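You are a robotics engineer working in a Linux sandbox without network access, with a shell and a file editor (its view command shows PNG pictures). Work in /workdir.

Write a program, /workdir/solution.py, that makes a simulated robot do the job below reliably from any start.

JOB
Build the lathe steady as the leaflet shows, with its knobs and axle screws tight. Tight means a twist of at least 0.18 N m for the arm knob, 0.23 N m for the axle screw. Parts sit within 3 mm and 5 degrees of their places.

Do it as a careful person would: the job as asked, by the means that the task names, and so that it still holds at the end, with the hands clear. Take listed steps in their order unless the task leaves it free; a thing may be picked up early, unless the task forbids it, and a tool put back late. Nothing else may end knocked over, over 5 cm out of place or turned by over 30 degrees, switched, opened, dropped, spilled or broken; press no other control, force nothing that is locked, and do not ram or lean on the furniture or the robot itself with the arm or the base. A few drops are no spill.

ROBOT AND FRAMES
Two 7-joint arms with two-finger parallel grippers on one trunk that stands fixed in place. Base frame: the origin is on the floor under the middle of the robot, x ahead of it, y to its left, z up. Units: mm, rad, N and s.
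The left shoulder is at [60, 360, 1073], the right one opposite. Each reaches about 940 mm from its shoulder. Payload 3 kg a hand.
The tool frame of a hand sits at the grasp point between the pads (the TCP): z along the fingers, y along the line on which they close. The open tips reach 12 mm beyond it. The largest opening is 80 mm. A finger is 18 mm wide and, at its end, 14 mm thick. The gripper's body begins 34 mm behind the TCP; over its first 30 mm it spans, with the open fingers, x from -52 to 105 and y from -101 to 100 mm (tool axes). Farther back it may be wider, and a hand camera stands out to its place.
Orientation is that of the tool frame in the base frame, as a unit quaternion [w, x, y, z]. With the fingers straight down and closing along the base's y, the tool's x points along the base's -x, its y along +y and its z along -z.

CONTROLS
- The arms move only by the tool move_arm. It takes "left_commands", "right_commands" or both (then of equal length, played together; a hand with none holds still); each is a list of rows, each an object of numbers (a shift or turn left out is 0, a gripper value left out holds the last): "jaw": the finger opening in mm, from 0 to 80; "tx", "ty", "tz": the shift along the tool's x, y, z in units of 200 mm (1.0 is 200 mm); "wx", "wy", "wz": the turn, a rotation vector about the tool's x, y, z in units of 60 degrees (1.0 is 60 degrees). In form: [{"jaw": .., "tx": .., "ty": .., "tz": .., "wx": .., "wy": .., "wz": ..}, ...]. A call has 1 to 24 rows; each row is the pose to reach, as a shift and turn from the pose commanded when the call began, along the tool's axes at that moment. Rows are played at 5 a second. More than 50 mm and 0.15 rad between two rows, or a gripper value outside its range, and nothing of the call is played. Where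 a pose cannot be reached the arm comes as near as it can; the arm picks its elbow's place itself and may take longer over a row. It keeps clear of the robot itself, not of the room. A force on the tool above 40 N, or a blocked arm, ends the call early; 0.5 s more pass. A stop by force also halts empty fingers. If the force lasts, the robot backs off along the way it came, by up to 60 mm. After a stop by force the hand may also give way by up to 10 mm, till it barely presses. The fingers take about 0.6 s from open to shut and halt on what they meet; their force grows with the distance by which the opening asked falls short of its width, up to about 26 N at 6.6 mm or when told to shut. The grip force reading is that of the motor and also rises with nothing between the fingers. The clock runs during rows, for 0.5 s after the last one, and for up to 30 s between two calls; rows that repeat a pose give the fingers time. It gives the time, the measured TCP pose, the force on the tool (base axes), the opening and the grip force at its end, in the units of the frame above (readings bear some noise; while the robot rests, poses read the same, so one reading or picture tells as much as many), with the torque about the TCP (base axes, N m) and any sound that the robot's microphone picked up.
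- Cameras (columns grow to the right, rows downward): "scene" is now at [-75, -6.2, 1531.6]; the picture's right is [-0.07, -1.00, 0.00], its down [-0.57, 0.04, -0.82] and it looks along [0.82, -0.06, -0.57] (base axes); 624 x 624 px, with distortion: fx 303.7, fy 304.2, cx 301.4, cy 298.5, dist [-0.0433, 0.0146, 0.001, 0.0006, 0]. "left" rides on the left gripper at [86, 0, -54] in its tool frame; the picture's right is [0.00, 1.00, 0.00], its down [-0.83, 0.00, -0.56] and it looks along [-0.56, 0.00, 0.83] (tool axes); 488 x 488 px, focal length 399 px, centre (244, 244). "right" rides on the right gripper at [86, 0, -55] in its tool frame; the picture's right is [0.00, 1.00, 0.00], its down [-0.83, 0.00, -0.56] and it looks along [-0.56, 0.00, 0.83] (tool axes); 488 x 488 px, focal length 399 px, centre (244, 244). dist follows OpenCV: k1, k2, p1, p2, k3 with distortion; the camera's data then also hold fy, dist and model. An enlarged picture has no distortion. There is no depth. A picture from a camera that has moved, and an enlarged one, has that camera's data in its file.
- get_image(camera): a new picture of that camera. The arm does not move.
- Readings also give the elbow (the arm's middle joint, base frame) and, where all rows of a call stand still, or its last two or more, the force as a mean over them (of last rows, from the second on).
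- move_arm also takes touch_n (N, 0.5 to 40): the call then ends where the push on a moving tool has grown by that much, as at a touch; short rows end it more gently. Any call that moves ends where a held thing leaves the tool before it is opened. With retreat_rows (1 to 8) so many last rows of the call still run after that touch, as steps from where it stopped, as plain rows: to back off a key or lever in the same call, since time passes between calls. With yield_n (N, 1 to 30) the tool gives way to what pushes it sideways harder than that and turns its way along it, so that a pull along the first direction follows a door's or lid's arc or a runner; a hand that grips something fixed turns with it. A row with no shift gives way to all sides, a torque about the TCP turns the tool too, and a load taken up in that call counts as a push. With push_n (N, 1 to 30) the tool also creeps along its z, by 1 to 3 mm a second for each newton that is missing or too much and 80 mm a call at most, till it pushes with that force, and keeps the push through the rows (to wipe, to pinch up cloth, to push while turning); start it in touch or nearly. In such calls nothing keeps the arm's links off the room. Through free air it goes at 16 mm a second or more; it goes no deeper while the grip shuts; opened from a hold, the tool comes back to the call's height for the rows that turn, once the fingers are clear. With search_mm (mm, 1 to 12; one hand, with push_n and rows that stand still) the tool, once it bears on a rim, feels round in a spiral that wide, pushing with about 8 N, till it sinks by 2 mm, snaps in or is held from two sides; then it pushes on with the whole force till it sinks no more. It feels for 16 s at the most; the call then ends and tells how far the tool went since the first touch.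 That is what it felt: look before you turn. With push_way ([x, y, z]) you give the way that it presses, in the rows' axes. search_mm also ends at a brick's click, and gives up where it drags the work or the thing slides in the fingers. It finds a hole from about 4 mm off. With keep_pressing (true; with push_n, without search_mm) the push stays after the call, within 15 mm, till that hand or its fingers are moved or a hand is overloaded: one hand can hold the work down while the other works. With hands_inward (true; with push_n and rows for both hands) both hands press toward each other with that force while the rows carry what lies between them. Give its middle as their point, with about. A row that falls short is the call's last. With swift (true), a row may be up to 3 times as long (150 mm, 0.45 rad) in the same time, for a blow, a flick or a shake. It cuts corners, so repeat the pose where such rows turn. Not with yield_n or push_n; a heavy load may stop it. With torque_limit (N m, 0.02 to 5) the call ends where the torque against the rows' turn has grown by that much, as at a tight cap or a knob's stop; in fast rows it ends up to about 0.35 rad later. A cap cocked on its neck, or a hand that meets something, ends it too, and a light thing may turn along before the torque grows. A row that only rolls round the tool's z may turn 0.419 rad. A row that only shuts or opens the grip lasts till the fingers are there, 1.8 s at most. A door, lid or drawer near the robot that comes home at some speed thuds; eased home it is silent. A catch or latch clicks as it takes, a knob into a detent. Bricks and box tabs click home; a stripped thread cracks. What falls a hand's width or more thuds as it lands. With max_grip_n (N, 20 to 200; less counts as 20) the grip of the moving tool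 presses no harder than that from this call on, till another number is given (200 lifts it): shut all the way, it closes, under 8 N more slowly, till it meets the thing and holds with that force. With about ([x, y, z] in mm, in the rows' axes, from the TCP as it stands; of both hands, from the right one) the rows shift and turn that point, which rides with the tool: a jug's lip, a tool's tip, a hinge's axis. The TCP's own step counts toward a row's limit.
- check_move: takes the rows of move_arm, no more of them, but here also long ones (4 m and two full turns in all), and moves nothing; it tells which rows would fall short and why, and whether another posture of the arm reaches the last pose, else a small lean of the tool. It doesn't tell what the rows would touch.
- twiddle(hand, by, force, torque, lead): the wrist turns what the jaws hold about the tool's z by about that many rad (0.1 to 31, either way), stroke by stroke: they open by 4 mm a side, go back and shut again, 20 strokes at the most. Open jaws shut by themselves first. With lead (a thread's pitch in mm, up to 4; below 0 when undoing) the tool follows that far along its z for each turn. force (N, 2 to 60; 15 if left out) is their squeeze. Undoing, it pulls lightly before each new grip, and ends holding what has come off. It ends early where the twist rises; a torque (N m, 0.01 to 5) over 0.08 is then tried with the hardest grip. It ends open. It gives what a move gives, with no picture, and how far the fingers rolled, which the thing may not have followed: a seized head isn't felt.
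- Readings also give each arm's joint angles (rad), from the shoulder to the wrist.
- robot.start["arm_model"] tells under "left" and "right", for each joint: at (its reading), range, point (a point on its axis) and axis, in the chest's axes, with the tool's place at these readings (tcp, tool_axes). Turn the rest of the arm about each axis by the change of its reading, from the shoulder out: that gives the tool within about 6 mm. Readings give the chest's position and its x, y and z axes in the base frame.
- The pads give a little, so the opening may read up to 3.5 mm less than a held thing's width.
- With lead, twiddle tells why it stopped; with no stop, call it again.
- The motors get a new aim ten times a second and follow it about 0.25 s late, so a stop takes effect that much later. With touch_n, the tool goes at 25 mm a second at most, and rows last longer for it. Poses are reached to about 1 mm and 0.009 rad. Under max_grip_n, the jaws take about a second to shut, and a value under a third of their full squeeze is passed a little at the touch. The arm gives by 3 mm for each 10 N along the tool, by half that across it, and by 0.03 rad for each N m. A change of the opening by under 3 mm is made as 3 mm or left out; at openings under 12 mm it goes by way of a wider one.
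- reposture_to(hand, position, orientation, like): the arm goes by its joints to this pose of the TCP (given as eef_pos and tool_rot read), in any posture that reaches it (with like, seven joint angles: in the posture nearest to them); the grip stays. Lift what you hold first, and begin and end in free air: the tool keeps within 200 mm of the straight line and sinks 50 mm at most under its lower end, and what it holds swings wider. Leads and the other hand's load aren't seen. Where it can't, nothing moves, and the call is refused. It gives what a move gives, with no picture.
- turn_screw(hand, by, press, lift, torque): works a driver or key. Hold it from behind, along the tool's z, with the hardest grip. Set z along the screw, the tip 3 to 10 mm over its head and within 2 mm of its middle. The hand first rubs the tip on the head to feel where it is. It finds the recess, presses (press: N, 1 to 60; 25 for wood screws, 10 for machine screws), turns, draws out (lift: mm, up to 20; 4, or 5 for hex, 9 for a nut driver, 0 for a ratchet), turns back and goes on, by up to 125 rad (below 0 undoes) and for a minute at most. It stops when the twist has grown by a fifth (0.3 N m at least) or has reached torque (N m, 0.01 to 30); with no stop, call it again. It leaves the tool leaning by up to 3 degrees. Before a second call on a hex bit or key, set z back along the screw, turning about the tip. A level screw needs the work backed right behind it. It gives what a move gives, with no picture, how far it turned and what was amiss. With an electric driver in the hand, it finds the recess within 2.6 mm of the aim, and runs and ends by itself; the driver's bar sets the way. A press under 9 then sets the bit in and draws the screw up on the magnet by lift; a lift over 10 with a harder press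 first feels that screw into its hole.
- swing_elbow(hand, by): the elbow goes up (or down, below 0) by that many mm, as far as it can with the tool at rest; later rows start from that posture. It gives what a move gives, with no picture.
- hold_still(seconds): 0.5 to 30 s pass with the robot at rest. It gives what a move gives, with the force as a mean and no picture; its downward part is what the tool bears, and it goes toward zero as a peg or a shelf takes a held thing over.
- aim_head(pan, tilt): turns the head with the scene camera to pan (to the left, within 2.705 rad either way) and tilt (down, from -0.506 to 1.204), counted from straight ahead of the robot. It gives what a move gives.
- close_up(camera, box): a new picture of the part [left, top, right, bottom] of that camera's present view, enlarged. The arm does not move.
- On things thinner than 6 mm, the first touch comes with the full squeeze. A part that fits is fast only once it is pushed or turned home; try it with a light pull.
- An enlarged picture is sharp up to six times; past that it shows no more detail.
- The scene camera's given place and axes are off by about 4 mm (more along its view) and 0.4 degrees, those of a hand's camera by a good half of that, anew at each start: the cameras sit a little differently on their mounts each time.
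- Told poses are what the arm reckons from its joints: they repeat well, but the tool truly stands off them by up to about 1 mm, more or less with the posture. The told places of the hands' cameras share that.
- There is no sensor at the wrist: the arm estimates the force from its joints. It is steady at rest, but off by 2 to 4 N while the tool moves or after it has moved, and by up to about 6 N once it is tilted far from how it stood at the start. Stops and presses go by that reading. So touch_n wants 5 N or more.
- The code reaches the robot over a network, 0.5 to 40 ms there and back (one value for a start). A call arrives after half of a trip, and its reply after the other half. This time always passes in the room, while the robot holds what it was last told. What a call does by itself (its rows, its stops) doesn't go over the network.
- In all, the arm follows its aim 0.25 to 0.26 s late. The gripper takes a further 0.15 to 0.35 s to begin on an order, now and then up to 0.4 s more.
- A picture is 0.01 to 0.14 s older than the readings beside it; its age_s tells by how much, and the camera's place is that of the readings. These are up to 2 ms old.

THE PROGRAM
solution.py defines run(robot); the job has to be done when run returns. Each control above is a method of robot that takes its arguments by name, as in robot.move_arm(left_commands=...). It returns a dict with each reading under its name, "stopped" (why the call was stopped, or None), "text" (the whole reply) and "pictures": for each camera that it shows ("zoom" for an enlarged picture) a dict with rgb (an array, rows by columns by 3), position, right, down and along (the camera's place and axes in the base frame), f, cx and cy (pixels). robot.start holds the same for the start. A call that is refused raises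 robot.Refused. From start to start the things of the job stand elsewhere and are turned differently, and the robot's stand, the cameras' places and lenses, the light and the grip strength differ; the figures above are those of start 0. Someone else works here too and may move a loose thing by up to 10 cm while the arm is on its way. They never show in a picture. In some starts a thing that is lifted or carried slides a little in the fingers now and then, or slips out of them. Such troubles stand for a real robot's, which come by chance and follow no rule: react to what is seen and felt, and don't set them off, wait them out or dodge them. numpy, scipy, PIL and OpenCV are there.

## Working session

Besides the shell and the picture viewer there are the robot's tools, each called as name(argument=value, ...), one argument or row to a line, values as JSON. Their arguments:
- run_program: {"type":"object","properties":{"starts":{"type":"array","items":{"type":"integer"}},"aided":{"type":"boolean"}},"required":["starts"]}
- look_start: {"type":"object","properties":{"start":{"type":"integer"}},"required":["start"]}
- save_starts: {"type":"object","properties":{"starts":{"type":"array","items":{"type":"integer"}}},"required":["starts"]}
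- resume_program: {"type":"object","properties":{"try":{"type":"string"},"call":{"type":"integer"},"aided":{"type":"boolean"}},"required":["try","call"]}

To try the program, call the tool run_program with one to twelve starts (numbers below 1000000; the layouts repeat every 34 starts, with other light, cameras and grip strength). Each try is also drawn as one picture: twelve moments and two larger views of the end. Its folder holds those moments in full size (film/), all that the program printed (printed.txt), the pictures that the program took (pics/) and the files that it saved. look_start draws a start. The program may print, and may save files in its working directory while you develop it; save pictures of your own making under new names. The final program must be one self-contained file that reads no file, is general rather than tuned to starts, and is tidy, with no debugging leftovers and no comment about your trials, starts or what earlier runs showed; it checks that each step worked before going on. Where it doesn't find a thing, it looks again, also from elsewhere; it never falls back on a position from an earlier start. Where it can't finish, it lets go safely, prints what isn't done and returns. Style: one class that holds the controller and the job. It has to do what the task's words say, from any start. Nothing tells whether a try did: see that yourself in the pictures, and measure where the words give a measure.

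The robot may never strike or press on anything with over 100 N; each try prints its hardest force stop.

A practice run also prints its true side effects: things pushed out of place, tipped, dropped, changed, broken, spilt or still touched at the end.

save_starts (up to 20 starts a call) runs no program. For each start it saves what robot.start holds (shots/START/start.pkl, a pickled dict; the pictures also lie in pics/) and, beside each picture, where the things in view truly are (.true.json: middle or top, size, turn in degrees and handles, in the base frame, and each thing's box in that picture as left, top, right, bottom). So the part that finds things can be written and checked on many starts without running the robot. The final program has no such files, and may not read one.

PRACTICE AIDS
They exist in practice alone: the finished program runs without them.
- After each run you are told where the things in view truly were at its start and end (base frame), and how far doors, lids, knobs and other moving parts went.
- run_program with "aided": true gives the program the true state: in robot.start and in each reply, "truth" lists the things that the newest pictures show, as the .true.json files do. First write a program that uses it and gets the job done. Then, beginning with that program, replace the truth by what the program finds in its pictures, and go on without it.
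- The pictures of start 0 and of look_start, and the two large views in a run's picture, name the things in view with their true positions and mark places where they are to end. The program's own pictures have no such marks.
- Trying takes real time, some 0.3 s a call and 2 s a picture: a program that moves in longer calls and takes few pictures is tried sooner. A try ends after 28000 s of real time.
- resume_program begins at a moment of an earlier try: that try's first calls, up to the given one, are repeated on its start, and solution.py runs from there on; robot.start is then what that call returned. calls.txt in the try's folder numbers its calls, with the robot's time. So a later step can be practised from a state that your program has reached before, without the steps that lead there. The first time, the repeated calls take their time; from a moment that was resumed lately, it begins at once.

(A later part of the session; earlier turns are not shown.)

```bash
cd /workdir; cat plansim.py; cat plansims.sh; cat fails.py; cat gen.py
```

```text
# planner only: python3 plansim.py files...
exec(open('/workdir/dbg.py').read())
class Sim(Builder):
    def __init__(s,S):
        s.board=S.board; s.ring=s.home=S.ring.pose; s.key=S.key; s.loose=[Bag(**vars(t)) for t in S.things]; s.bench=bench_heights(s.board)
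        s.held=s.attempt=s.unchecked=None; s.fitted={}; s.snug=set(); s.tight=set(); s.flops=[]; s.resets=[]; s.notes=[]; s.unsure=False
    def pick(s,thing,stance):
        s.thing=thing
        if stance.cost>14: s.notes.append('tight-%s:%.0f'%(thing.kind,stance.cost))
        return True
    def set_down(s,stance): t=s.thing; s.notes.append(t.kind[:2]); t.pose=lowered(t.kind,stance.tool@stance.grip.part,terrain(s.ground()))
    def mount(s,index,stance): k=s.thing.kind; s.forget(s.thing); s.fitted[k,index]=seat_of(k,index,s.fitted); s.tight.update([(k,index)]*(k=='knob')); s.snug.add((k,index))
    def push(s,thing,push):
        s.notes.append('PUSH-'+thing.kind); s.flops.append(push.tool); way=(push.end-push.tool)[:3,3]
        thing.pose=lowered(thing.kind,levelled(thing.kind,shifted(thing.pose,unit(way)*(np.linalg.norm(way)-3))),terrain(s.ground()))
    def slide_ring(s,goal): s.ring=goal; s.notes.append('slide')
    def search_for(s,kind): pass
    def take_key(s): pass
def sim(f):
    b=Sim(pickle.load(open(f,'rb'))); t=time.process_time(); res='ok'
    try:
        for _ in range(60):
            step,*a=b.next_step()
            if step.__name__=='tighten_screw': break
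            step(*a)
    except RuntimeError as e:
        res='FAIL '+str(e); pickle.dump({k:v for k,v in vars(b).items() if k!='bench'},open('/tmp/fail_%s'%os.path.basename(f),'wb'))
    print(os.path.basename(f),res,'%.0fs'%(time.process_time()-t),*b.notes,flush=True)
if __name__=='__main__':
    for f in sys.argv[1:]: sim(f)
export OMP_NUM_THREADS=1
for n in "$@"; do echo gen/$n.pkl; done | xargs -P2 -n3 python3 plansim.py 2>&1
exec(open('/workdir/dbg.py').read())
def load_fail(f):
    b=Builder.__new__(Builder); vars(b).update(pickle.load(open(f,'rb'))); b.bench=bench_heights(b.board); return b
if __name__=='__main__':
    ims=[]
    for f in sorted(glob.glob('/tmp/fail_*.pkl'),key=lambda f:int(''.join(c for c in f if c.isdigit()))):
        b=load_fail(f); n=f[10:-4]
        if ring_cost(b.ring,798)>=99: print(n,'ring',b.board[:3,3]); continue
        kind=next(k for k in ORDER if sum(q[0]==k for q in b.fitted)<COUNTS[k])
        for t in [t for t in b.loose if t.kind==kind]:
            P=b.picks(t,grips(kind),margins(b.heights(t))); c=centre_of(t)
            print(n,kind,c.round(),apply(inverse(b.board),c).round(),'tilt %.0f>%.0f'%(np.degrees(tilt_of(t.pose)),np.degrees(bearing(t.pose[:3,2]))),{h:sorted({p.grip.family for p in v.values()}) for h,v in P.items()})
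            im=top(b,c,75).copy(); cv2.putText(im,n+' '+kind,(4,16),0,.55,(255,255,255),2); ims.append(im)
    if ims: sheet(ims[:30],6)
# random layouts like the known ones -> gen/N.pkl
exec(open('/workdir/dbg.py').read())
S=pickle.load(open('/workdir/pics/known.pkl','rb'))
P={k:[(inverse(B)@t.pose) for B,T,_ in S.values() for t in T if t.kind==k] for k in COUNTS}
def settle(kind,F,H):
    sk=MODELS[kind].skin; com=UP*{'screw':26,'axle':12.5,'knob':13}.get(kind,MODELS[kind].middle[2])
    def low(F): return shifted(F,-UP*headroom(H,F,sk))
    F=low(F)
    for step in (4,1.5,.5):
        for _ in range(25):
            G=min((low(turned(F,heading(a)*deg(step),apply(F,com))) for a in deg(np.arange(0,360,22.5))),key=lambda G:apply(G,com)[2])
            if apply(G,com)[2]>apply(F,com)[2]-.005: break
            F=G
    return F
def make(n):
    r=np.random.default_rng(n); B=pose([755+r.choice([0,0,0,0,0,7]),r.choice([-50,-50,-50,-50,-50,-100,-100,-150]),749]); ring=Bag(kind='ring',pose=B@level_pose([0,-12.5,0],-np.pi/2))
    key=Bag(kind='key',pose=turned(B@level_pose([110,-289,2.5],np.pi/2),heading(r.uniform(0,7))*deg(2),apply(B,[110,-289,22])),stowed=True); H=bench_heights(B); things=[]
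    for kind in COUNTS:
        for _ in range(COUNTS[kind]):
            busy=widen(build_up(np.zeros(MAP_SIZE,np.float32),solids_of([*things,key,ring])+[placed(B,MODELS['board'].solids[-1]),placed(ring.pose,cylinder(120,0,18))]),3)
            while True:
                like=P[kind][r.integers(len(P[kind]))]; c=apply(like,MODELS[kind].middle)
                if kind in BARS: same=abs(abs(c[1]-325))<3; c=c+r.normal(0,12,3)*(not same); R=turn(UP*(bearing(like[:3,0])+r.normal(0,.15)*(not same)))
                else:
                    c=c+r.normal(0,14,3); c[0]=max(c[0],-178 if kind!='washer' else -169)
                    tilt=r.choice({'axle':[0]*9+[99]*2,'knob':[0]*16+[53,90],'screw':[80]}.get(kind,[0])); R=turn(UP*r.uniform(0,7))@turn([0,deg(tilt),0])@turn(UP*deg(30))
                F=centred(kind,apply(B,c),R); pts=apply(F,MODELS[kind].skin); under=height_at(H,pts)
                if height_at(busy,pts).any() or under.min()<700 or under.max()>(762 if kind=='screw' and r.random()<.7 else 750): continue
                F=settle(kind,F,H); pts=apply(F,MODELS[kind].skin)
                if height_at(busy,pts).any() or height_at(H,pts).min()<700 or kind=='axle' and 8<np.degrees(tilt_of(F))<60: continue
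                things.append(Bag(kind=kind,pose=F,merit=1.)); break
    return Bag(board=B,ring=ring,key=key,things=things)
for n in range(int(sys.argv[1]),int(sys.argv[2])): pickle.dump(make(n),open(f'/workdir/gen/{n}.pkl','wb'))
```

```bash
cd /workdir; cat src/b_models.py; cat dbg.py; cat kin.py
```

```text
# ---------------------------------------------------------------- the parts

RING_TOP, STUD_TOP, STUD_RADIUS, SLOT, HOLE = 18.0, 46.0, 104.0, 17.0, -45.0
STUDS = deg([0, 120, 240])
BOARD_TOP, KEY_BLOCK = 9.0, np.array([110.0, -290.0, 45.0])


def hollow(solid, bore):
    return Bag(**{**vars(solid), "bore": bore})


def rounded(length, width, low, high, radius):
    cuts = np.array([[0, 1, 1], [1, 0, 1], [1, 1, 0], [0.42, 0.42, 0.42]]) * radius
    cloud = np.vstack([block(length - 2 * x, width - 2 * y, low + z, high - z).cloud for x, y, z in cuts])
    return Bag(**{**vars(block(length, width, low, high)), "cloud": cloud})


def cone(narrow, wide, low, high):
    return Bag(**{**vars(cylinder(wide, low, high)), "cloud": np.vstack([circle(narrow, low), circle(wide, high)])})


def opening(radius, z, centre=(0, 0), facing=UP):
    return circle(radius, z, centre), facing


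def model(*layers, height):
    solids = [solid for part in layers for solid in part.solids]
    return Bag(layers=layers, solids=solids, height=height, middle=UP * height / 2,
               skin=np.vstack([skin(solid) for solid in solids]))


MODELS = {
    "board": model(
        layer(block(305, 795, -0.1, 0), dark=True),
        layer(block(160, 24, 0, 12, (-50, -292)), block(160, 24, 0, 28, (-50, -355)),
              marks=[opening(radius, z, (x, y)) for x in (-115, -50, 15)
                     for radius, z, y in ((5.4, 12, -292), (3.3, 28, -355))]),
        layer(block(36, 40, 0, KEY_BLOCK[2], KEY_BLOCK[:2]), marks=[opening(3.8, KEY_BLOCK[2], KEY_BLOCK[:2])]),
        height=0),
    "ring": model(
        layer(hollow(cylinder(125, 0, RING_TOP), 66), block(60, 140, 0, RING_TOP, (-120, 0)),
              marks=[(circle(67.5, RING_TOP, corners=64), UP)]),
        layer(*[block(44, 6.5, RING_TOP, RING_TOP + 3.6, (heading(a) * 96.6 + heading(a + np.pi / 2) * side)[:2], a)
                for a in STUDS for side in (-18, 18)], dark=True),
        layer(*[cylinder(3, RING_TOP, STUD_TOP, heading(a)[:2] * STUD_RADIUS, 0.8) for a in STUDS],
              *[cylinder(4, RING_TOP, RING_TOP + 16, (-134, y), 0.9) for y in (-40, 40)]),
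        height=36),
    "foot": model(
        layer(block(120, 28, 0, 30), marks=[opening(4.3, z, (x, 0), UP * np.sign(z - 1))
                                            for x in (-40, 40) for z in (0, 30)]),
        height=30),
    "arm": model(
        layer(block(118, 28, 0, 12), marks=[opening(5.3, 12, (HOLE, 0)), (rectangle(23, 6.9, 12, (SLOT, 0)), UP)]),
        height=12),
    "washer": model(
        layer(cylinder(13, 0, 9, chamfer=0.5), marks=[opening(3.4, 8.6), opening(3.4, 0.4, facing=-UP)]),
        height=9),
    "knob": model(
        layer(cylinder(7, 0, 9, chamfer=0.5)),
        layer(cylinder(12.7, 9, 22, chamfer=1),
              *[cylinder(4.4, 9, 22, heading(a)[:2] * 11.4, 1, 16) for a in deg(np.arange(0, 360, 60))], dark=True),
        height=22),
    "axle": model(
        layer(cylinder(5, 0, 6, chamfer=0.5), cylinder(9, 6, 11, chamfer=0.6), cylinder(6, 11, 30, chamfer=0.6),
              marks=[opening(3.1, 29.2)]),
        height=30),
    "wheel": model(
        layer(cylinder(19, 0.4, 17.6, chamfer=2, corners=28),
              marks=[opening(6.25, 17.5), opening(6.25, 0.5, facing=-UP)]),
        height=18),
    "screw": model(
        layer(cylinder(2.85, 0, 35.5, chamfer=0.9), cylinder(8.9, 35.5, 36.8), cylinder(4.8, 36.8, 42, chamfer=0.4),
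              dark=True),
        height=42),
    "key": model(
        layer(cylinder(2.5, 0, 76), dark=True),
        layer(cone(4.1, 7.9, 76, 92), rounded(75.5, 19.8, 92, 114, 3)),
        height=114),
}


exec(open('/workdir/dev.py').read())
import pickle,time
np.set_printoptions(precision=2,suppress=True,linewidth=220)
def state(d,k=-1):
    b=Builder.__new__(Builder); fs=sorted(glob.glob(d+'/state*.pkl')); fs=fs[:k+1 or None]
    for f in fs:
        s=pickle.load(open(f,'rb')); B=s.pop('bench'); vars(b).update(s)
        if B is not None: b.bench=B.astype(np.float32)
    b.bench=np.maximum(bench_heights(b.board),np.where(b.bench>bench_heights(b.board)+2,b.bench,0))
    return b
def top(b,c,r=90,k=2):
    H=b.heights(); x,y=(c[:2]-MAP_CORNER).astype(int); P=H[x-r:x+r,y-r:y+r][::-1,::-1]
    return cv2.resize(cv2.applyColorMap(np.clip((P-735)*5,0,255).astype(np.uint8),cv2.COLORMAP_TURBO)[...,::-1],None,fx=k,fy=k,interpolation=0)
def why(b,kind):
    ims=[]
    for t in [t for t in b.loose if t.kind==kind]:
        room=margins(b.heights(t)); P=b.picks(t,grips(kind),room)
        print(kind,centre_of(t),'tilt %.0f>%.0f'%(np.degrees(tilt_of(t.pose)),np.degrees(bearing(t.pose[:3,2]))),{h:sorted({p.grip.family for p in v.values()}) for h,v in P.items()})
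        ims.append(top(b,centre_of(t)))
    room=margins(b.heights())
    for i in range(COUNTS[kind]):
        if (kind,i) not in b.fitted:
            F=b.ring@seat_of(kind,i,b.fitted); print('  seat',i,F[:3,3],{h:len(stances(h,twins(kind,F),grips(kind,True),room)) for h in HANDS})
    return ims
import numpy as np, pickle
from scipy.spatial.transform import Rotation as Rot
S=pickle.load(open('/workdir/shots/0/start.pkl','rb'))
CH=np.array([0,0,1072.9])
def rot(a,t):
    K=np.array([[0,-a[2],a[1]],[a[2],0,-a[0]],[-a[1],a[0],0]]); return np.eye(3)+np.sin(t)*K+(1-np.cos(t))*K@K
class Arm:
    def __init__(s,m):
        s.at=np.array(m['at']); s.rng=np.array(m['range']); s.pt=np.array(m['point'])+CH; s.ax=np.array(m['axis']); s.ax/=np.linalg.norm(s.ax,axis=1)[:,None]
        s.tcp=np.array(m['tcp'])+CH; s.R=np.array(m['tool_axes']).T
    def fk(s,q):
        R=np.eye(3); t=np.zeros(3); P=[];A=[]
        for i in range(7):
            P.append(R@s.pt[i]+t); A.append(R@s.ax[i])
            Ri=rot(s.ax[i],q[i]-s.at[i]); t=t+R@(s.pt[i]-Ri@s.pt[i]); R=R@Ri
        return R@s.tcp+t,R@s.R,np.array(P),np.array(A)
    def ik(s,p,R,q0,n=80):
        q=np.array(q0,float)
        for _ in range(n):
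            x,Rx,P,A=s.fk(q)
            e=np.r_[(p-x)/300,Rot.from_matrix(R@Rx.T).as_rotvec()]
            if np.abs(e).max()<1e-3: return q,True
            J=np.vstack([np.cross(A,x-P).T/300,A.T])
            dq=J.T@np.linalg.solve(J@J.T+1e-3*np.eye(6),e)
            dq*=min(1,0.4/np.abs(dq).max())
            q=np.clip(q+dq,s.rng[:,0]+0.03,s.rng[:,1]-0.03)
        return q,False
ARM={h:Arm(S['arm_model'][h]) for h in ('left','right')}
DOWN=np.diag([-1.,1,-1])
def ori(yaw=0,pitch=0):
    return Rot.from_euler('z',yaw,degrees=True).as_matrix()@Rot.from_euler('y',pitch,degrees=True).as_matrix()@DOWN
if __name__=='__main__':
    for h in ARM:
        a=ARM[h]
        print(h,a.fk(np.zeros(7))[:3])
    for h in ARM:
      a=ARM[h]
      for z in (760,900,1000):
        print(h,'z',z,'max x for y')
        out=[]
        for y in range(-600,601,100):
            best=0
            q=a.at.copy()
            for x in range(500,1000,10):
                ang=np.degrees(np.arctan2(y-(360 if h=='left' else -360),x-60))
                q2,ok=a.ik(np.array([x,y,z]),ori(ang),q)
                if ok: best=x;q=q2
            out.append((y,best))
        print(out)
```

```bash
cd /workdir; rm -f /tmp/fail_*; time ./plansims.sh 1000 1001 1003 1004 1005 1011 1012 1013 1014 1015 1016 1017 1018 $(seq 0 35); python3 fails.py; cat dev.py; sed -n 1,60p all_truth.txt | cut -c1-220
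```

```text
1000.pkl FAIL no knob can be taken as it lies 2s slide ar wa kn kn
1001.pkl FAIL no wheel can be taken as it lies 5s slide ar wa kn kn ax ax
1004.pkl ok 8s slide ar wa wa kn kn kn ax wh sc sc sc
1005.pkl FAIL the ring has no room to move 0s
1003.pkl ok 7s slide ar ar wa kn kn ax ax ax wh sc sc
1011.pkl FAIL no screw can be taken as it lies 6s slide ar ar wa wa kn kn kn ax wh
1012.pkl ok 6s slide ar wa kn ax sc sc sc
1015.pkl ok 8s wa slide ar wa wa kn kn ax ax ax sc
1016.pkl ok 5s slide ar wa kn kn ax sc sc
1013.pkl ok 7s wa slide ar kn kn kn sc sc sc
1017.pkl FAIL no washer can be taken as it lies 2s slide ar ar
1018.pkl FAIL no washer can be taken as it lies 3s slide fo ar
0.pkl FAIL the ring has no room to move 0s
1014.pkl ok 10s wa slide ar ar kn ax ax ax wh sc sc sc
2.pkl FAIL the ring has no room to move 0s
3.pkl FAIL no wheel can be taken as it lies 4s slide ar wa wa kn kn
1.pkl ok 11s wa wa slide ar kn kn wh PUSH-screw sc
5.pkl FAIL no washer can be taken as it lies 4s slide ar ar wa kn
4.pkl ok 7s wa slide ar wa kn kn ax ax wh sc
8.pkl ok 6s kn slide ar wa wa ax sc sc
6.pkl ok 14s wa slide PUSH-foot fo ar ar kn ax wh sc sc PUSH-screw sc
7.pkl FAIL the ring has no room to move 0s
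9.pkl FAIL no foot can be taken as it lies 6s slide wa
11.pkl FAIL no wheel can be taken as it lies 8s slide ar wa kn kn ax wh sc
10.pkl FAIL no washer can be taken as it lies 9s slide ar ar kn
14.pkl ok 6s slide ar ar wa wa kn kn ax ax sc
12.pkl ok 8s wa wa slide ar ar kn kn sc sc sc
15.pkl FAIL the ring has no room to move 0s
13.pkl FAIL the ring has no room to move 0s
17.pkl FAIL no washer can be taken as it lies 2s slide ar ar wa
18.pkl FAIL the ring has no room to move 0s
16.pkl FAIL no wheel can be taken as it lies 7s wa slide ar kn kn ax wh sc sc
20.pkl FAIL the ring has no room to move 0s
19.pkl ok 7s slide ar kn kn ax wh sc sc
21.pkl FAIL no screw can be taken as it lies 10s slide ar wa kn kn kn ax wh sc
22.pkl ok 6s wa slide ar wa wa kn kn wh sc
26.pkl FAIL the ring has no room to move 0s
23.pkl FAIL no wheel can be taken as it lies 14s wa slide ar ar ar kn kn ax sc PUSH-wheel
24.pkl ok 6s slide ar ar wa kn kn sc sc
27.pkl FAIL no washer can be taken as it lies 12s wa slide ar ar kn kn
25.pkl ok 10s wa slide ar wa kn kn PUSH-knob kn ax ax sc sc
29.pkl FAIL the ring has no room to move 0s
28.pkl ok 14s slide ar kn wa kn ax ax ax wh sc sc PUSH-screw
32.pkl FAIL the ring has no room to move 0s
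33.pkl FAIL the ring has no room to move 0s
30.pkl ok 10s wa slide ar ar wa wa kn kn ax wh sc sc sc
34.pkl ok 13s slide ar wa kn kn kn ax wh sc PUSH-screw sc
31.pkl FAIL no axle can be taken as it lies 13s slide ar wa wa kn kn ax ax sc
35.pkl FAIL no knob can be taken as it lies 5s wa slide ar wa kn kn
0 ring [ 762. -100.  749.]
2 ring [762. -50. 749.]
3 wheel [ 921. -459.  753.] [ 166. -409.    4.] tilt 15>-37 {}
5 washer [911. 134. 753.] [156. 234.   4.] tilt 16>-4 {}
7 ring [ 762. -100.  749.]
9 foot [853. 137. 764.] [ 98. 237.  15.] tilt 0>0 {}
10 washer [890.  35. 754.] [135. 185.   4.] tilt 0>0 {}
11 wheel [ 825. -314.  758.] [  70. -264.    9.] tilt 0>0 {}
13 ring [ 762. -100.  749.]
15 ring [ 762. -100.  749.]
16 wheel [ 858. -409.  758.] [ 103. -359.    9.] tilt 0>0 {}
17 washer [586. -96. 744.] [-169.    4.   -4.] tilt 0>0 {}
18 ring [762. -50. 749.]
20 ring [762. -50. 749.]
21 screw [ 811. -419.  755.] [  56. -319.    6.] tilt 80>-3 {}
21 screw [ 826. -371.  755.] [  71. -271.    6.] tilt 80>-102 {}
23 wheel [ 864. -453.  758.] [ 109. -353.    9.] tilt 0>0 {}
26 ring [762. -50. 749.]
27 washer [888.  83. 754.] [133. 183.   4.] tilt 0>0 {}
29 ring [762. -50. 749.]
31 axle [ 831. -438.  764.] [  76. -288.   15.] tilt 0>0 {}
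32 ring [762. -50. 749.]
33 ring [762. -50. 749.]
35 knob [946. 353. 751.] [191. 403.   2.] tilt 0>0 {}
1001 wheel [ 920. -468.  748.] [ 165. -418.   -0.] tilt 0>-169 {}
1005 ring [761.13 -54.59 749.37]
1011 screw [ 731. -430.  756.] [ -23. -330.    6.] tilt 80>-8 {}
1011 screw [ 655. -433.  756.] [-100. -333.    6.] tilt 80>174 {}
1017 washer [593. -95. 750.] [-163.    6.    1.] tilt 29>-180 {}
1018 washer [918. 193. 750.] [163. 244.   1.] tilt 27>1 {}
import json, glob, sys, os
from PIL import Image
for f in sorted(glob.glob('/workdir/src/[a-g]_*.py')): exec(compile(open(f).read(),f,'exec'))
def load(f,fingers=True):
    p=json.load(open(f[:-4]+'.json')); rgb=np.array(Image.open(f).convert('RGB'))
    A=np.c_[p['right'],p['down'],p['along']]; U,_,V=np.linalg.svd(A)
    s=Bag(frame=pose(p['position'],U@V),f=p['f'],centre=np.array([p['cx'],p['cy']])-0.5,image=rgb.astype(np.float32),size=np.array(rgb.shape[1::-1]),free=np.ones(rgb.shape[:2],np.uint8),screen=None,rgb=rgb,name=f)
    if fingers and 'zoom' not in f: s.free[345:,:112]=0; s.free[345:,385:]=0
    return s
def draw(shot,layers,frame,im=None,k=1,col=(255,0,255),cover=()):
    if im is None: im=cv2.resize(np.ascontiguousarray(shot.image.astype(np.uint8)),None,fx=k,fy=k,interpolation=cv2.INTER_CUBIC)
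    P,N,D=outline(shot,layers,frame,3)
    for u in project(shot,apply(frame,P)):
        x,y=np.round((u+0.5)*k-0.5).astype(int); im[y:y+1+(k>1),x:x+1+(k>1)]=col
    return im
def sheet(ims,cols,out='/workdir/pics/m.png'):
    h=max(i.shape[0] for i in ims); w=max(i.shape[1] for i in ims); rows=-(-len(ims)//cols)
    M=np.zeros((rows*h,cols*w,3),np.uint8)
    for k,i in enumerate(ims): M[k//cols*h:k//cols*h+i.shape[0],k%cols*w:k%cols*w+i.shape[1]]=i
    Image.fromarray(M).save(out)
--- 0
   arm knob [882.0, 332.0, 760.0] yaw -11.0 tilt 0 [749.0, 771.0] 
   axle screw [790.0, -481.0, 746.0] yaw 155.0 tilt 80 [730.0, 762.0] 
   brass axle [751.0, -444.0, 764.0] yaw -178.0 tilt 0 [749.0, 779.0] 
   brass axle [826.0, -280.0, 764.0] yaw -69.0 tilt 0 [749.0, 779.0] 
   brass axle [831.0, -323.0, 764.0] yaw 82.0 tilt 0 [749.0, 779.0] 
   clamp washer [592.0, 214.0, 750.0] yaw 93.0 tilt 30 [739.0, 760.0] 
   clamp washer [811.0, 132.0, 753.0] yaw -50.0 tilt 0 [749.0, 758.0] 
   clamp washer [900.0, 260.0, 753.0] yaw -52.0 tilt 0 [749.0, 758.0] 
   slotted arm [629.0, 373.0, 752.0] yaw 88.0 tilt 6 [740.0, 765.0] 
   slotted arm [695.0, 275.0, 755.0] yaw -90.0 tilt 0 [749.0, 761.0] 
   slotted arm [755.0, 275.0, 755.0] yaw -90.0 tilt 0 [749.0, 761.0] 
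   steady foot [804.0, 264.0, 764.0] yaw 89.0 tilt 0 [749.0, 779.0] 
   steady ring [755.0, -50.0, 772.0] yaw -90.0 tilt 0 [749.0, 795.0] 
   steady wheel [608.0, -292.0, 758.0] yaw 27.0 tilt 0 [749.0, 767.0] 
   steady wheel [719.0, -496.0, 749.0] yaw 165.0 tilt 0 [740.0, 758.0] 
   steady wheel [736.0, -310.0, 758.0] yaw -134.0 tilt 0 [749.0, 767.0] 
--- 1
   arm knob [872.0, 277.0, 760.0] yaw -20.0 tilt 0 [749.0, 771.0] 
   axle screw [798.0, -371.0, 755.0] yaw -63.0 tilt 79 [740.0, 770.0] 
   brass axle [666.0, -480.0, 755.0] yaw -147.0 tilt 0 [740.0, 770.0] 
   brass axle [678.0, -304.0, 757.0] yaw 0.0 tilt 99 [746.0, 767.0] 
   brass axle [747.0, -384.0, 764.0] yaw 92.0 tilt 0 [749.0, 779.0] 
   clamp washer [602.0, 87.0, 753.0] yaw 57.0 tilt 0 [749.0, 758.0] 
   clamp washer [759.0, 165.0, 753.0] yaw 8.0 tilt 0 [749.0, 758.0] 
   clamp washer [842.0, 168.0, 753.0] yaw 168.0 tilt 0 [749.0, 758.0] 
   slotted arm [635.0, 275.0, 755.0] yaw -90.0 tilt 0 [749.0, 761.0] 
   slotted arm [695.0, 275.0, 755.0] yaw -90.0 tilt 0 [749.0, 761.0] 
   slotted arm [755.0, 275.0, 755.0] yaw -90.0 tilt 0 [749.0, 761.0] 
   steady foot [710.0, 378.0, 755.0] yaw 11.0 tilt 0 [740.0, 770.0] 
   steady ring [755.0, -50.0, 772.0] yaw -90.0 tilt 0 [749.0, 795.0] 
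   steady wheel [635.0, -272.0, 758.0] yaw -90.0 tilt 0 [749.0, 767.0] 
   steady wheel [750.0, -501.0, 749.0] yaw -83.0 tilt 0 [740.0, 758.0] 
   steady wheel [919.0, -468.0, 749.0] yaw 79.0 tilt 0 [740.0, 758.0] 
--- 2
   arm knob [808.0, 174.0, 760.0] yaw 146.0 tilt 0 [749.0, 771.0] 
   axle screw [640.0, -384.0, 755.0] yaw -70.0 tilt 79 [740.0, 770.0] 
   brass axle [607.0, -479.0, 755.0] yaw 169.0 tilt 0 [740.0, 770.0] 
   brass axle [688.0, -439.0, 764.0] yaw -110.0 tilt 0 [749.0, 779.0] 
   brass axle [818.0, -340.0, 764.0] yaw -8.0 tilt 0 [749.0, 779.0] 
   clamp washer [708.0, 155.0, 753.0] yaw -73.0 tilt 0 [749.0, 758.0] 
   clamp washer [789.0, 118.0, 753.0] yaw 170.0 tilt 0 [749.0, 758.0] 
   clamp washer [907.0, 283.0, 753.0] yaw -116.0 tilt 0 [749.0, 758.0] 
   slotted arm [633.0, 260.0, 755.0] yaw -84.0 tilt 0 [749.0, 761.0] 
   slotted arm [666.0, 378.0, 746.0] yaw -171.0 tilt 0 [740.0, 752.0] 
   slotted arm [755.0, 275.0, 755.0] yaw -90.0 tilt 0 [749.0, 761.0] 
   steady foot [821.0, 335.0, 764.0] yaw 110.0 tilt 0 [749.0, 779.0] 
   steady ring [755.0, -50.0, 772.0] yaw -90.0 tilt 0 [749.0, 795.0] 
   steady wheel [614.0, -279.0, 758.0] yaw -40.0 tilt 0 [749.0, 767.0] 
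   steady wheel [788.0, -463.0, 754.0] yaw -162.0 tilt 20 [737.0, 771.0] 
   steady wheel [811.0, -275.0, 758.0] yaw -75.0 tilt 0 [749.0, 767.0] 
--- 3
   arm knob [862.0, 313.0, 760.0] yaw 35.0 tilt 0 [749.0, 771.0] 
   axle screw [613.0, -504.0, 746.0] yaw -142.0 tilt 79 [731.0, 761.0] 
   brass axle [673.0, -479.0, 748.0] yaw 0.0 tilt 99 [737.0, 758.0] 
   brass axle [803.0, -320.0, 764.0] yaw -52.0 tilt 0 [749.0, 779.0] 
   brass axle [824.0, -372.0, 764.0] yaw 75.0 tilt 0 [749.0, 779.0] 
   clamp washer [606.0, 152.0, 753.0] yaw -148.0 tilt 0 [749.0, 758.0] 
   clamp washer [732.0, 125.0, 753.0] yaw -53.0 tilt 0 [749.0, 758.0] 
   clamp washer [881.0, 117.0, 753.0] yaw 55.0 tilt 0 [749.0, 758.0] 
real	2m30.841s
user	4m42.030s
sys	0m11.367s
```

View /workdir/pics/m.png

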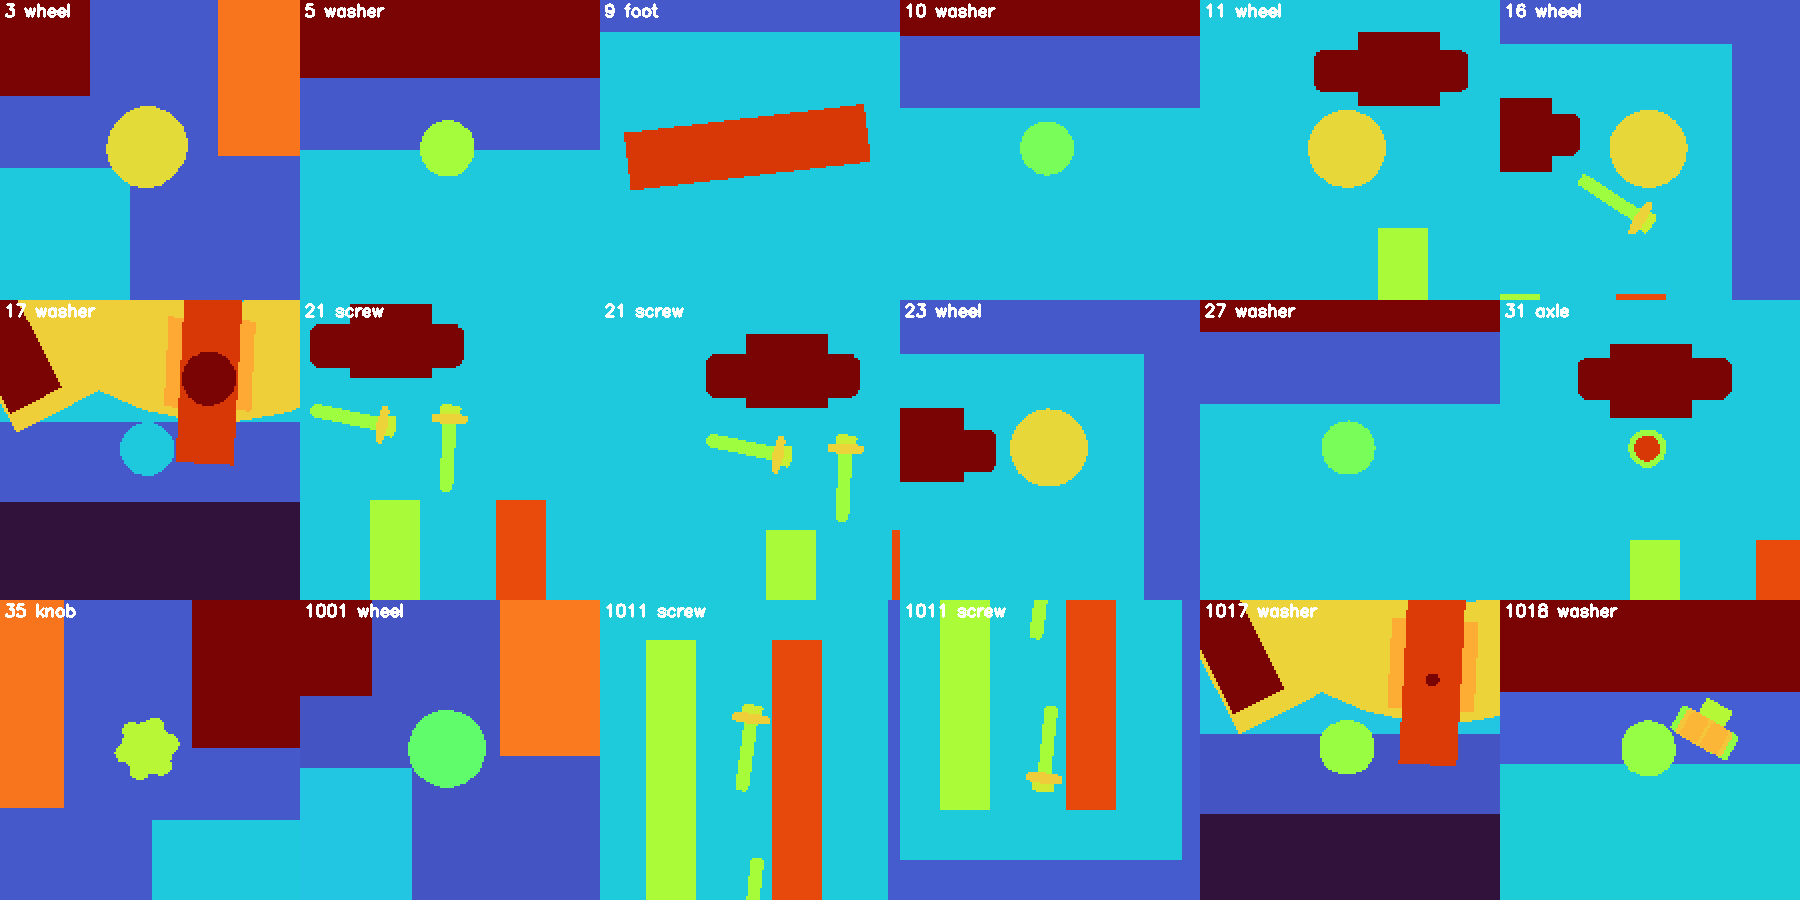

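```bash
cd /workdir; sed -n 1,60p src/e_find.py; python3 - <<'E'
import re,numpy as np
rows=[];n=None
for l in open('all_truth.txt'):
    if l.startswith('---'): n=int(l.split()[1]); continue
    m=re.match(r'\s+(.*?) \[(.*?)\] yaw (\S+) tilt (\d+)',l)
    if not m: continue
    p=np.array([float(x) for x in m[2].split(',')])
    d=min(np.linalg.norm(p-[60,s*360,1073]) for s in (1,-1)); h=min(np.hypot(*(p[:2]-[60,s*360])) for s in (1,-1))
    if h>820: rows.append((round(d),round(h),n,m[1],p,m[4]))
for r in sorted(rows,key=lambda r:-r[0]): print(r)
E
```

```text
# ---------------------------------------------------------------- finding things

def plan_view(shot, image, middle, span, step):
    """A square of the level through middle, seen from straight above (rows along x), and its points."""
    ticks = np.arange(-span, span + 1, step)
    points = middle + np.stack([*np.meshgrid(ticks, ticks, indexing="ij"), np.zeros((len(ticks),) * 2)], -1)
    return sample(image, project(shot, points)), points


def find_ring(shot, layers, level):
    """The fit of the ring, which is sought as a bright band between a dark bore and a dark surround."""
    grey = cv2.GaussianBlur(shot.image.mean(-1), (0, 0), 1.5 * scale_at(shot, unproject(shot, shot.centre, level)))
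    grey = np.minimum(grey, np.percentile(grey, 70))
    view, points = plan_view(shot, grey, unproject(shot, shot.centre, level + RING_TOP), 330, 3)
    radius = np.hypot(*np.meshgrid(*[np.arange(-141, 142, 3)] * 2))
    bands = [(radius > low) & (radius < high) for low, high in ((69, 122), (45, 62), (130, 142))]
    pattern = sum(weight * band / band.sum() for weight, band in zip((2, -1, -1), bands))
    centre = points.reshape(-1, 3)[cv2.filter2D(view, -1, pattern).argmax()] - UP * RING_TOP
    ring = fit([shot], [layer(MODELS["ring"].solids[0])], pose(centre), [8, 8, 5, 0, 0, 0], 10).pose
    bright = np.array([[x, y, RING_TOP] for x in (-132, -144) for y in np.linspace(-62, 62, 6)])
    dim = np.vstack([bright * [0, 1, 1] - [160, 0, 0], [[-130, 80, RING_TOP], [-130, -80, RING_TOP]],
                     *[solid.cloud[4:] * 0.7 + solid.frame[:3, 3] * 0.3 for solid in MODELS["ring"].layers[1].solids]])
    frames = [ring @ level_pose((0, 0, 0), yaw) for yaw in deg(np.arange(0, 360, 2))]
    merit = [np.subtract(*[sample(grey, project(shot, apply(frame, spots))[None]).mean() for spots in (bright, dim)])
             for frame in frames]
    return best_of(fit([shot], layers, frames[(np.argmax(merit) + third) % 180], [3, 3, 4, 0, 0, 0.05], 5)
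                   for third in (0, 60, 120))


COUNTS = {"arm": 3, "foot": 1, "wheel": 3, "axle": 3, "screw": 3, "knob": 3, "washer": 3}
SLACK = 0.6
BARS, DISCS = ("arm", "foot"), ("washer", "wheel")
REST_TILTS = {"arm": [0], "foot": [0], "washer": [0, 90], "wheel": [0, 90], "knob": [0, 53, 90, 180],
              "axle": [0, 99], "screw": [80]}


def greenness(logs):
    return logs[..., 1] - (logs[..., 0] + logs[..., 2]) / 2


def tones(shot, ground, level):
    """Log colours, freed of exposure and cast so that the mat, which lies at `level`, reads zero."""
    logs = np.log(cv2.GaussianBlur(shot.image, (0, 0), 1) + 4)
    grid = np.stack(np.meshgrid(*[np.linspace(4, side - 5, 30) for side in shot.size]), -1)
    points, colours = unproject(shot, grid, level), sample(logs, grid)
    heights = height_at(ground, points)
    usable = in_view(shot, points) & (np.abs(heights - level) < 35) & (greenness(colours) < 0.15)
    offsets = colours - np.where(np.abs(heights - level)[..., None] < 1, 0, [0.74, 0.65, 0.63])
    return logs - np.median(offsets[usable if usable.any() else ...].reshape(-1, 3), 0).astype(np.float32)


def likeness(kind, logs):
    """How well colours (see tones) suit a kind of part, from 0 to 1."""
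    light, warmth, green = logs.mean(-1), logs[..., 0] - logs[..., 2], greenness(logs)
    if kind in ("knob", "screw"):
        dark = ramp(-light - 5 * green, 0.1, 0.7) if kind == "knob" else ramp(-light, 0.3, 2.0)
        return dark * (1 - ramp(warmth, 0.25, 0.5)) * (1 - ramp(green, 0.1, 0.2))
    if kind == "washer":
        return ramp(light - 2.5 * warmth, 0.25, 0.75) * (1 - ramp(green, 0.1, 0.2))
    if kind in BARS:
(933, 875, 18, 'clamp washer', array([919., 194., 749.]), '26')
(932, 874, 10, 'clamp washer', array([914., 173., 751.]), '38')
(924, 866, 1, 'steady wheel', array([ 919., -468.,  749.]), '0')
(919, 862, 11, 'clamp washer', array([879.,  92., 753.]), '0')
(916, 858, 19, 'clamp washer', array([884., 120., 753.]), '0')
(914, 856, 3, 'clamp washer', array([881., 117., 753.]), '0')
(910, 852, 12, 'clamp washer', array([878., 123., 753.]), '0')
(909, 850, 2, 'clamp washer', array([907., 283., 753.]), '0')
(907, 848, 15, 'clamp washer', array([877., 132., 753.]), '0')
(904, 846, 0, 'clamp washer', array([900., 260., 753.]), '0')
(904, 845, 7, 'clamp washer', array([905., 338., 753.]), '0')
(899, 841, 8, 'clamp washer', array([871., 139., 753.]), '0')
(880, 822, 0, 'arm knob', array([882., 332., 760.]), '0')
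```

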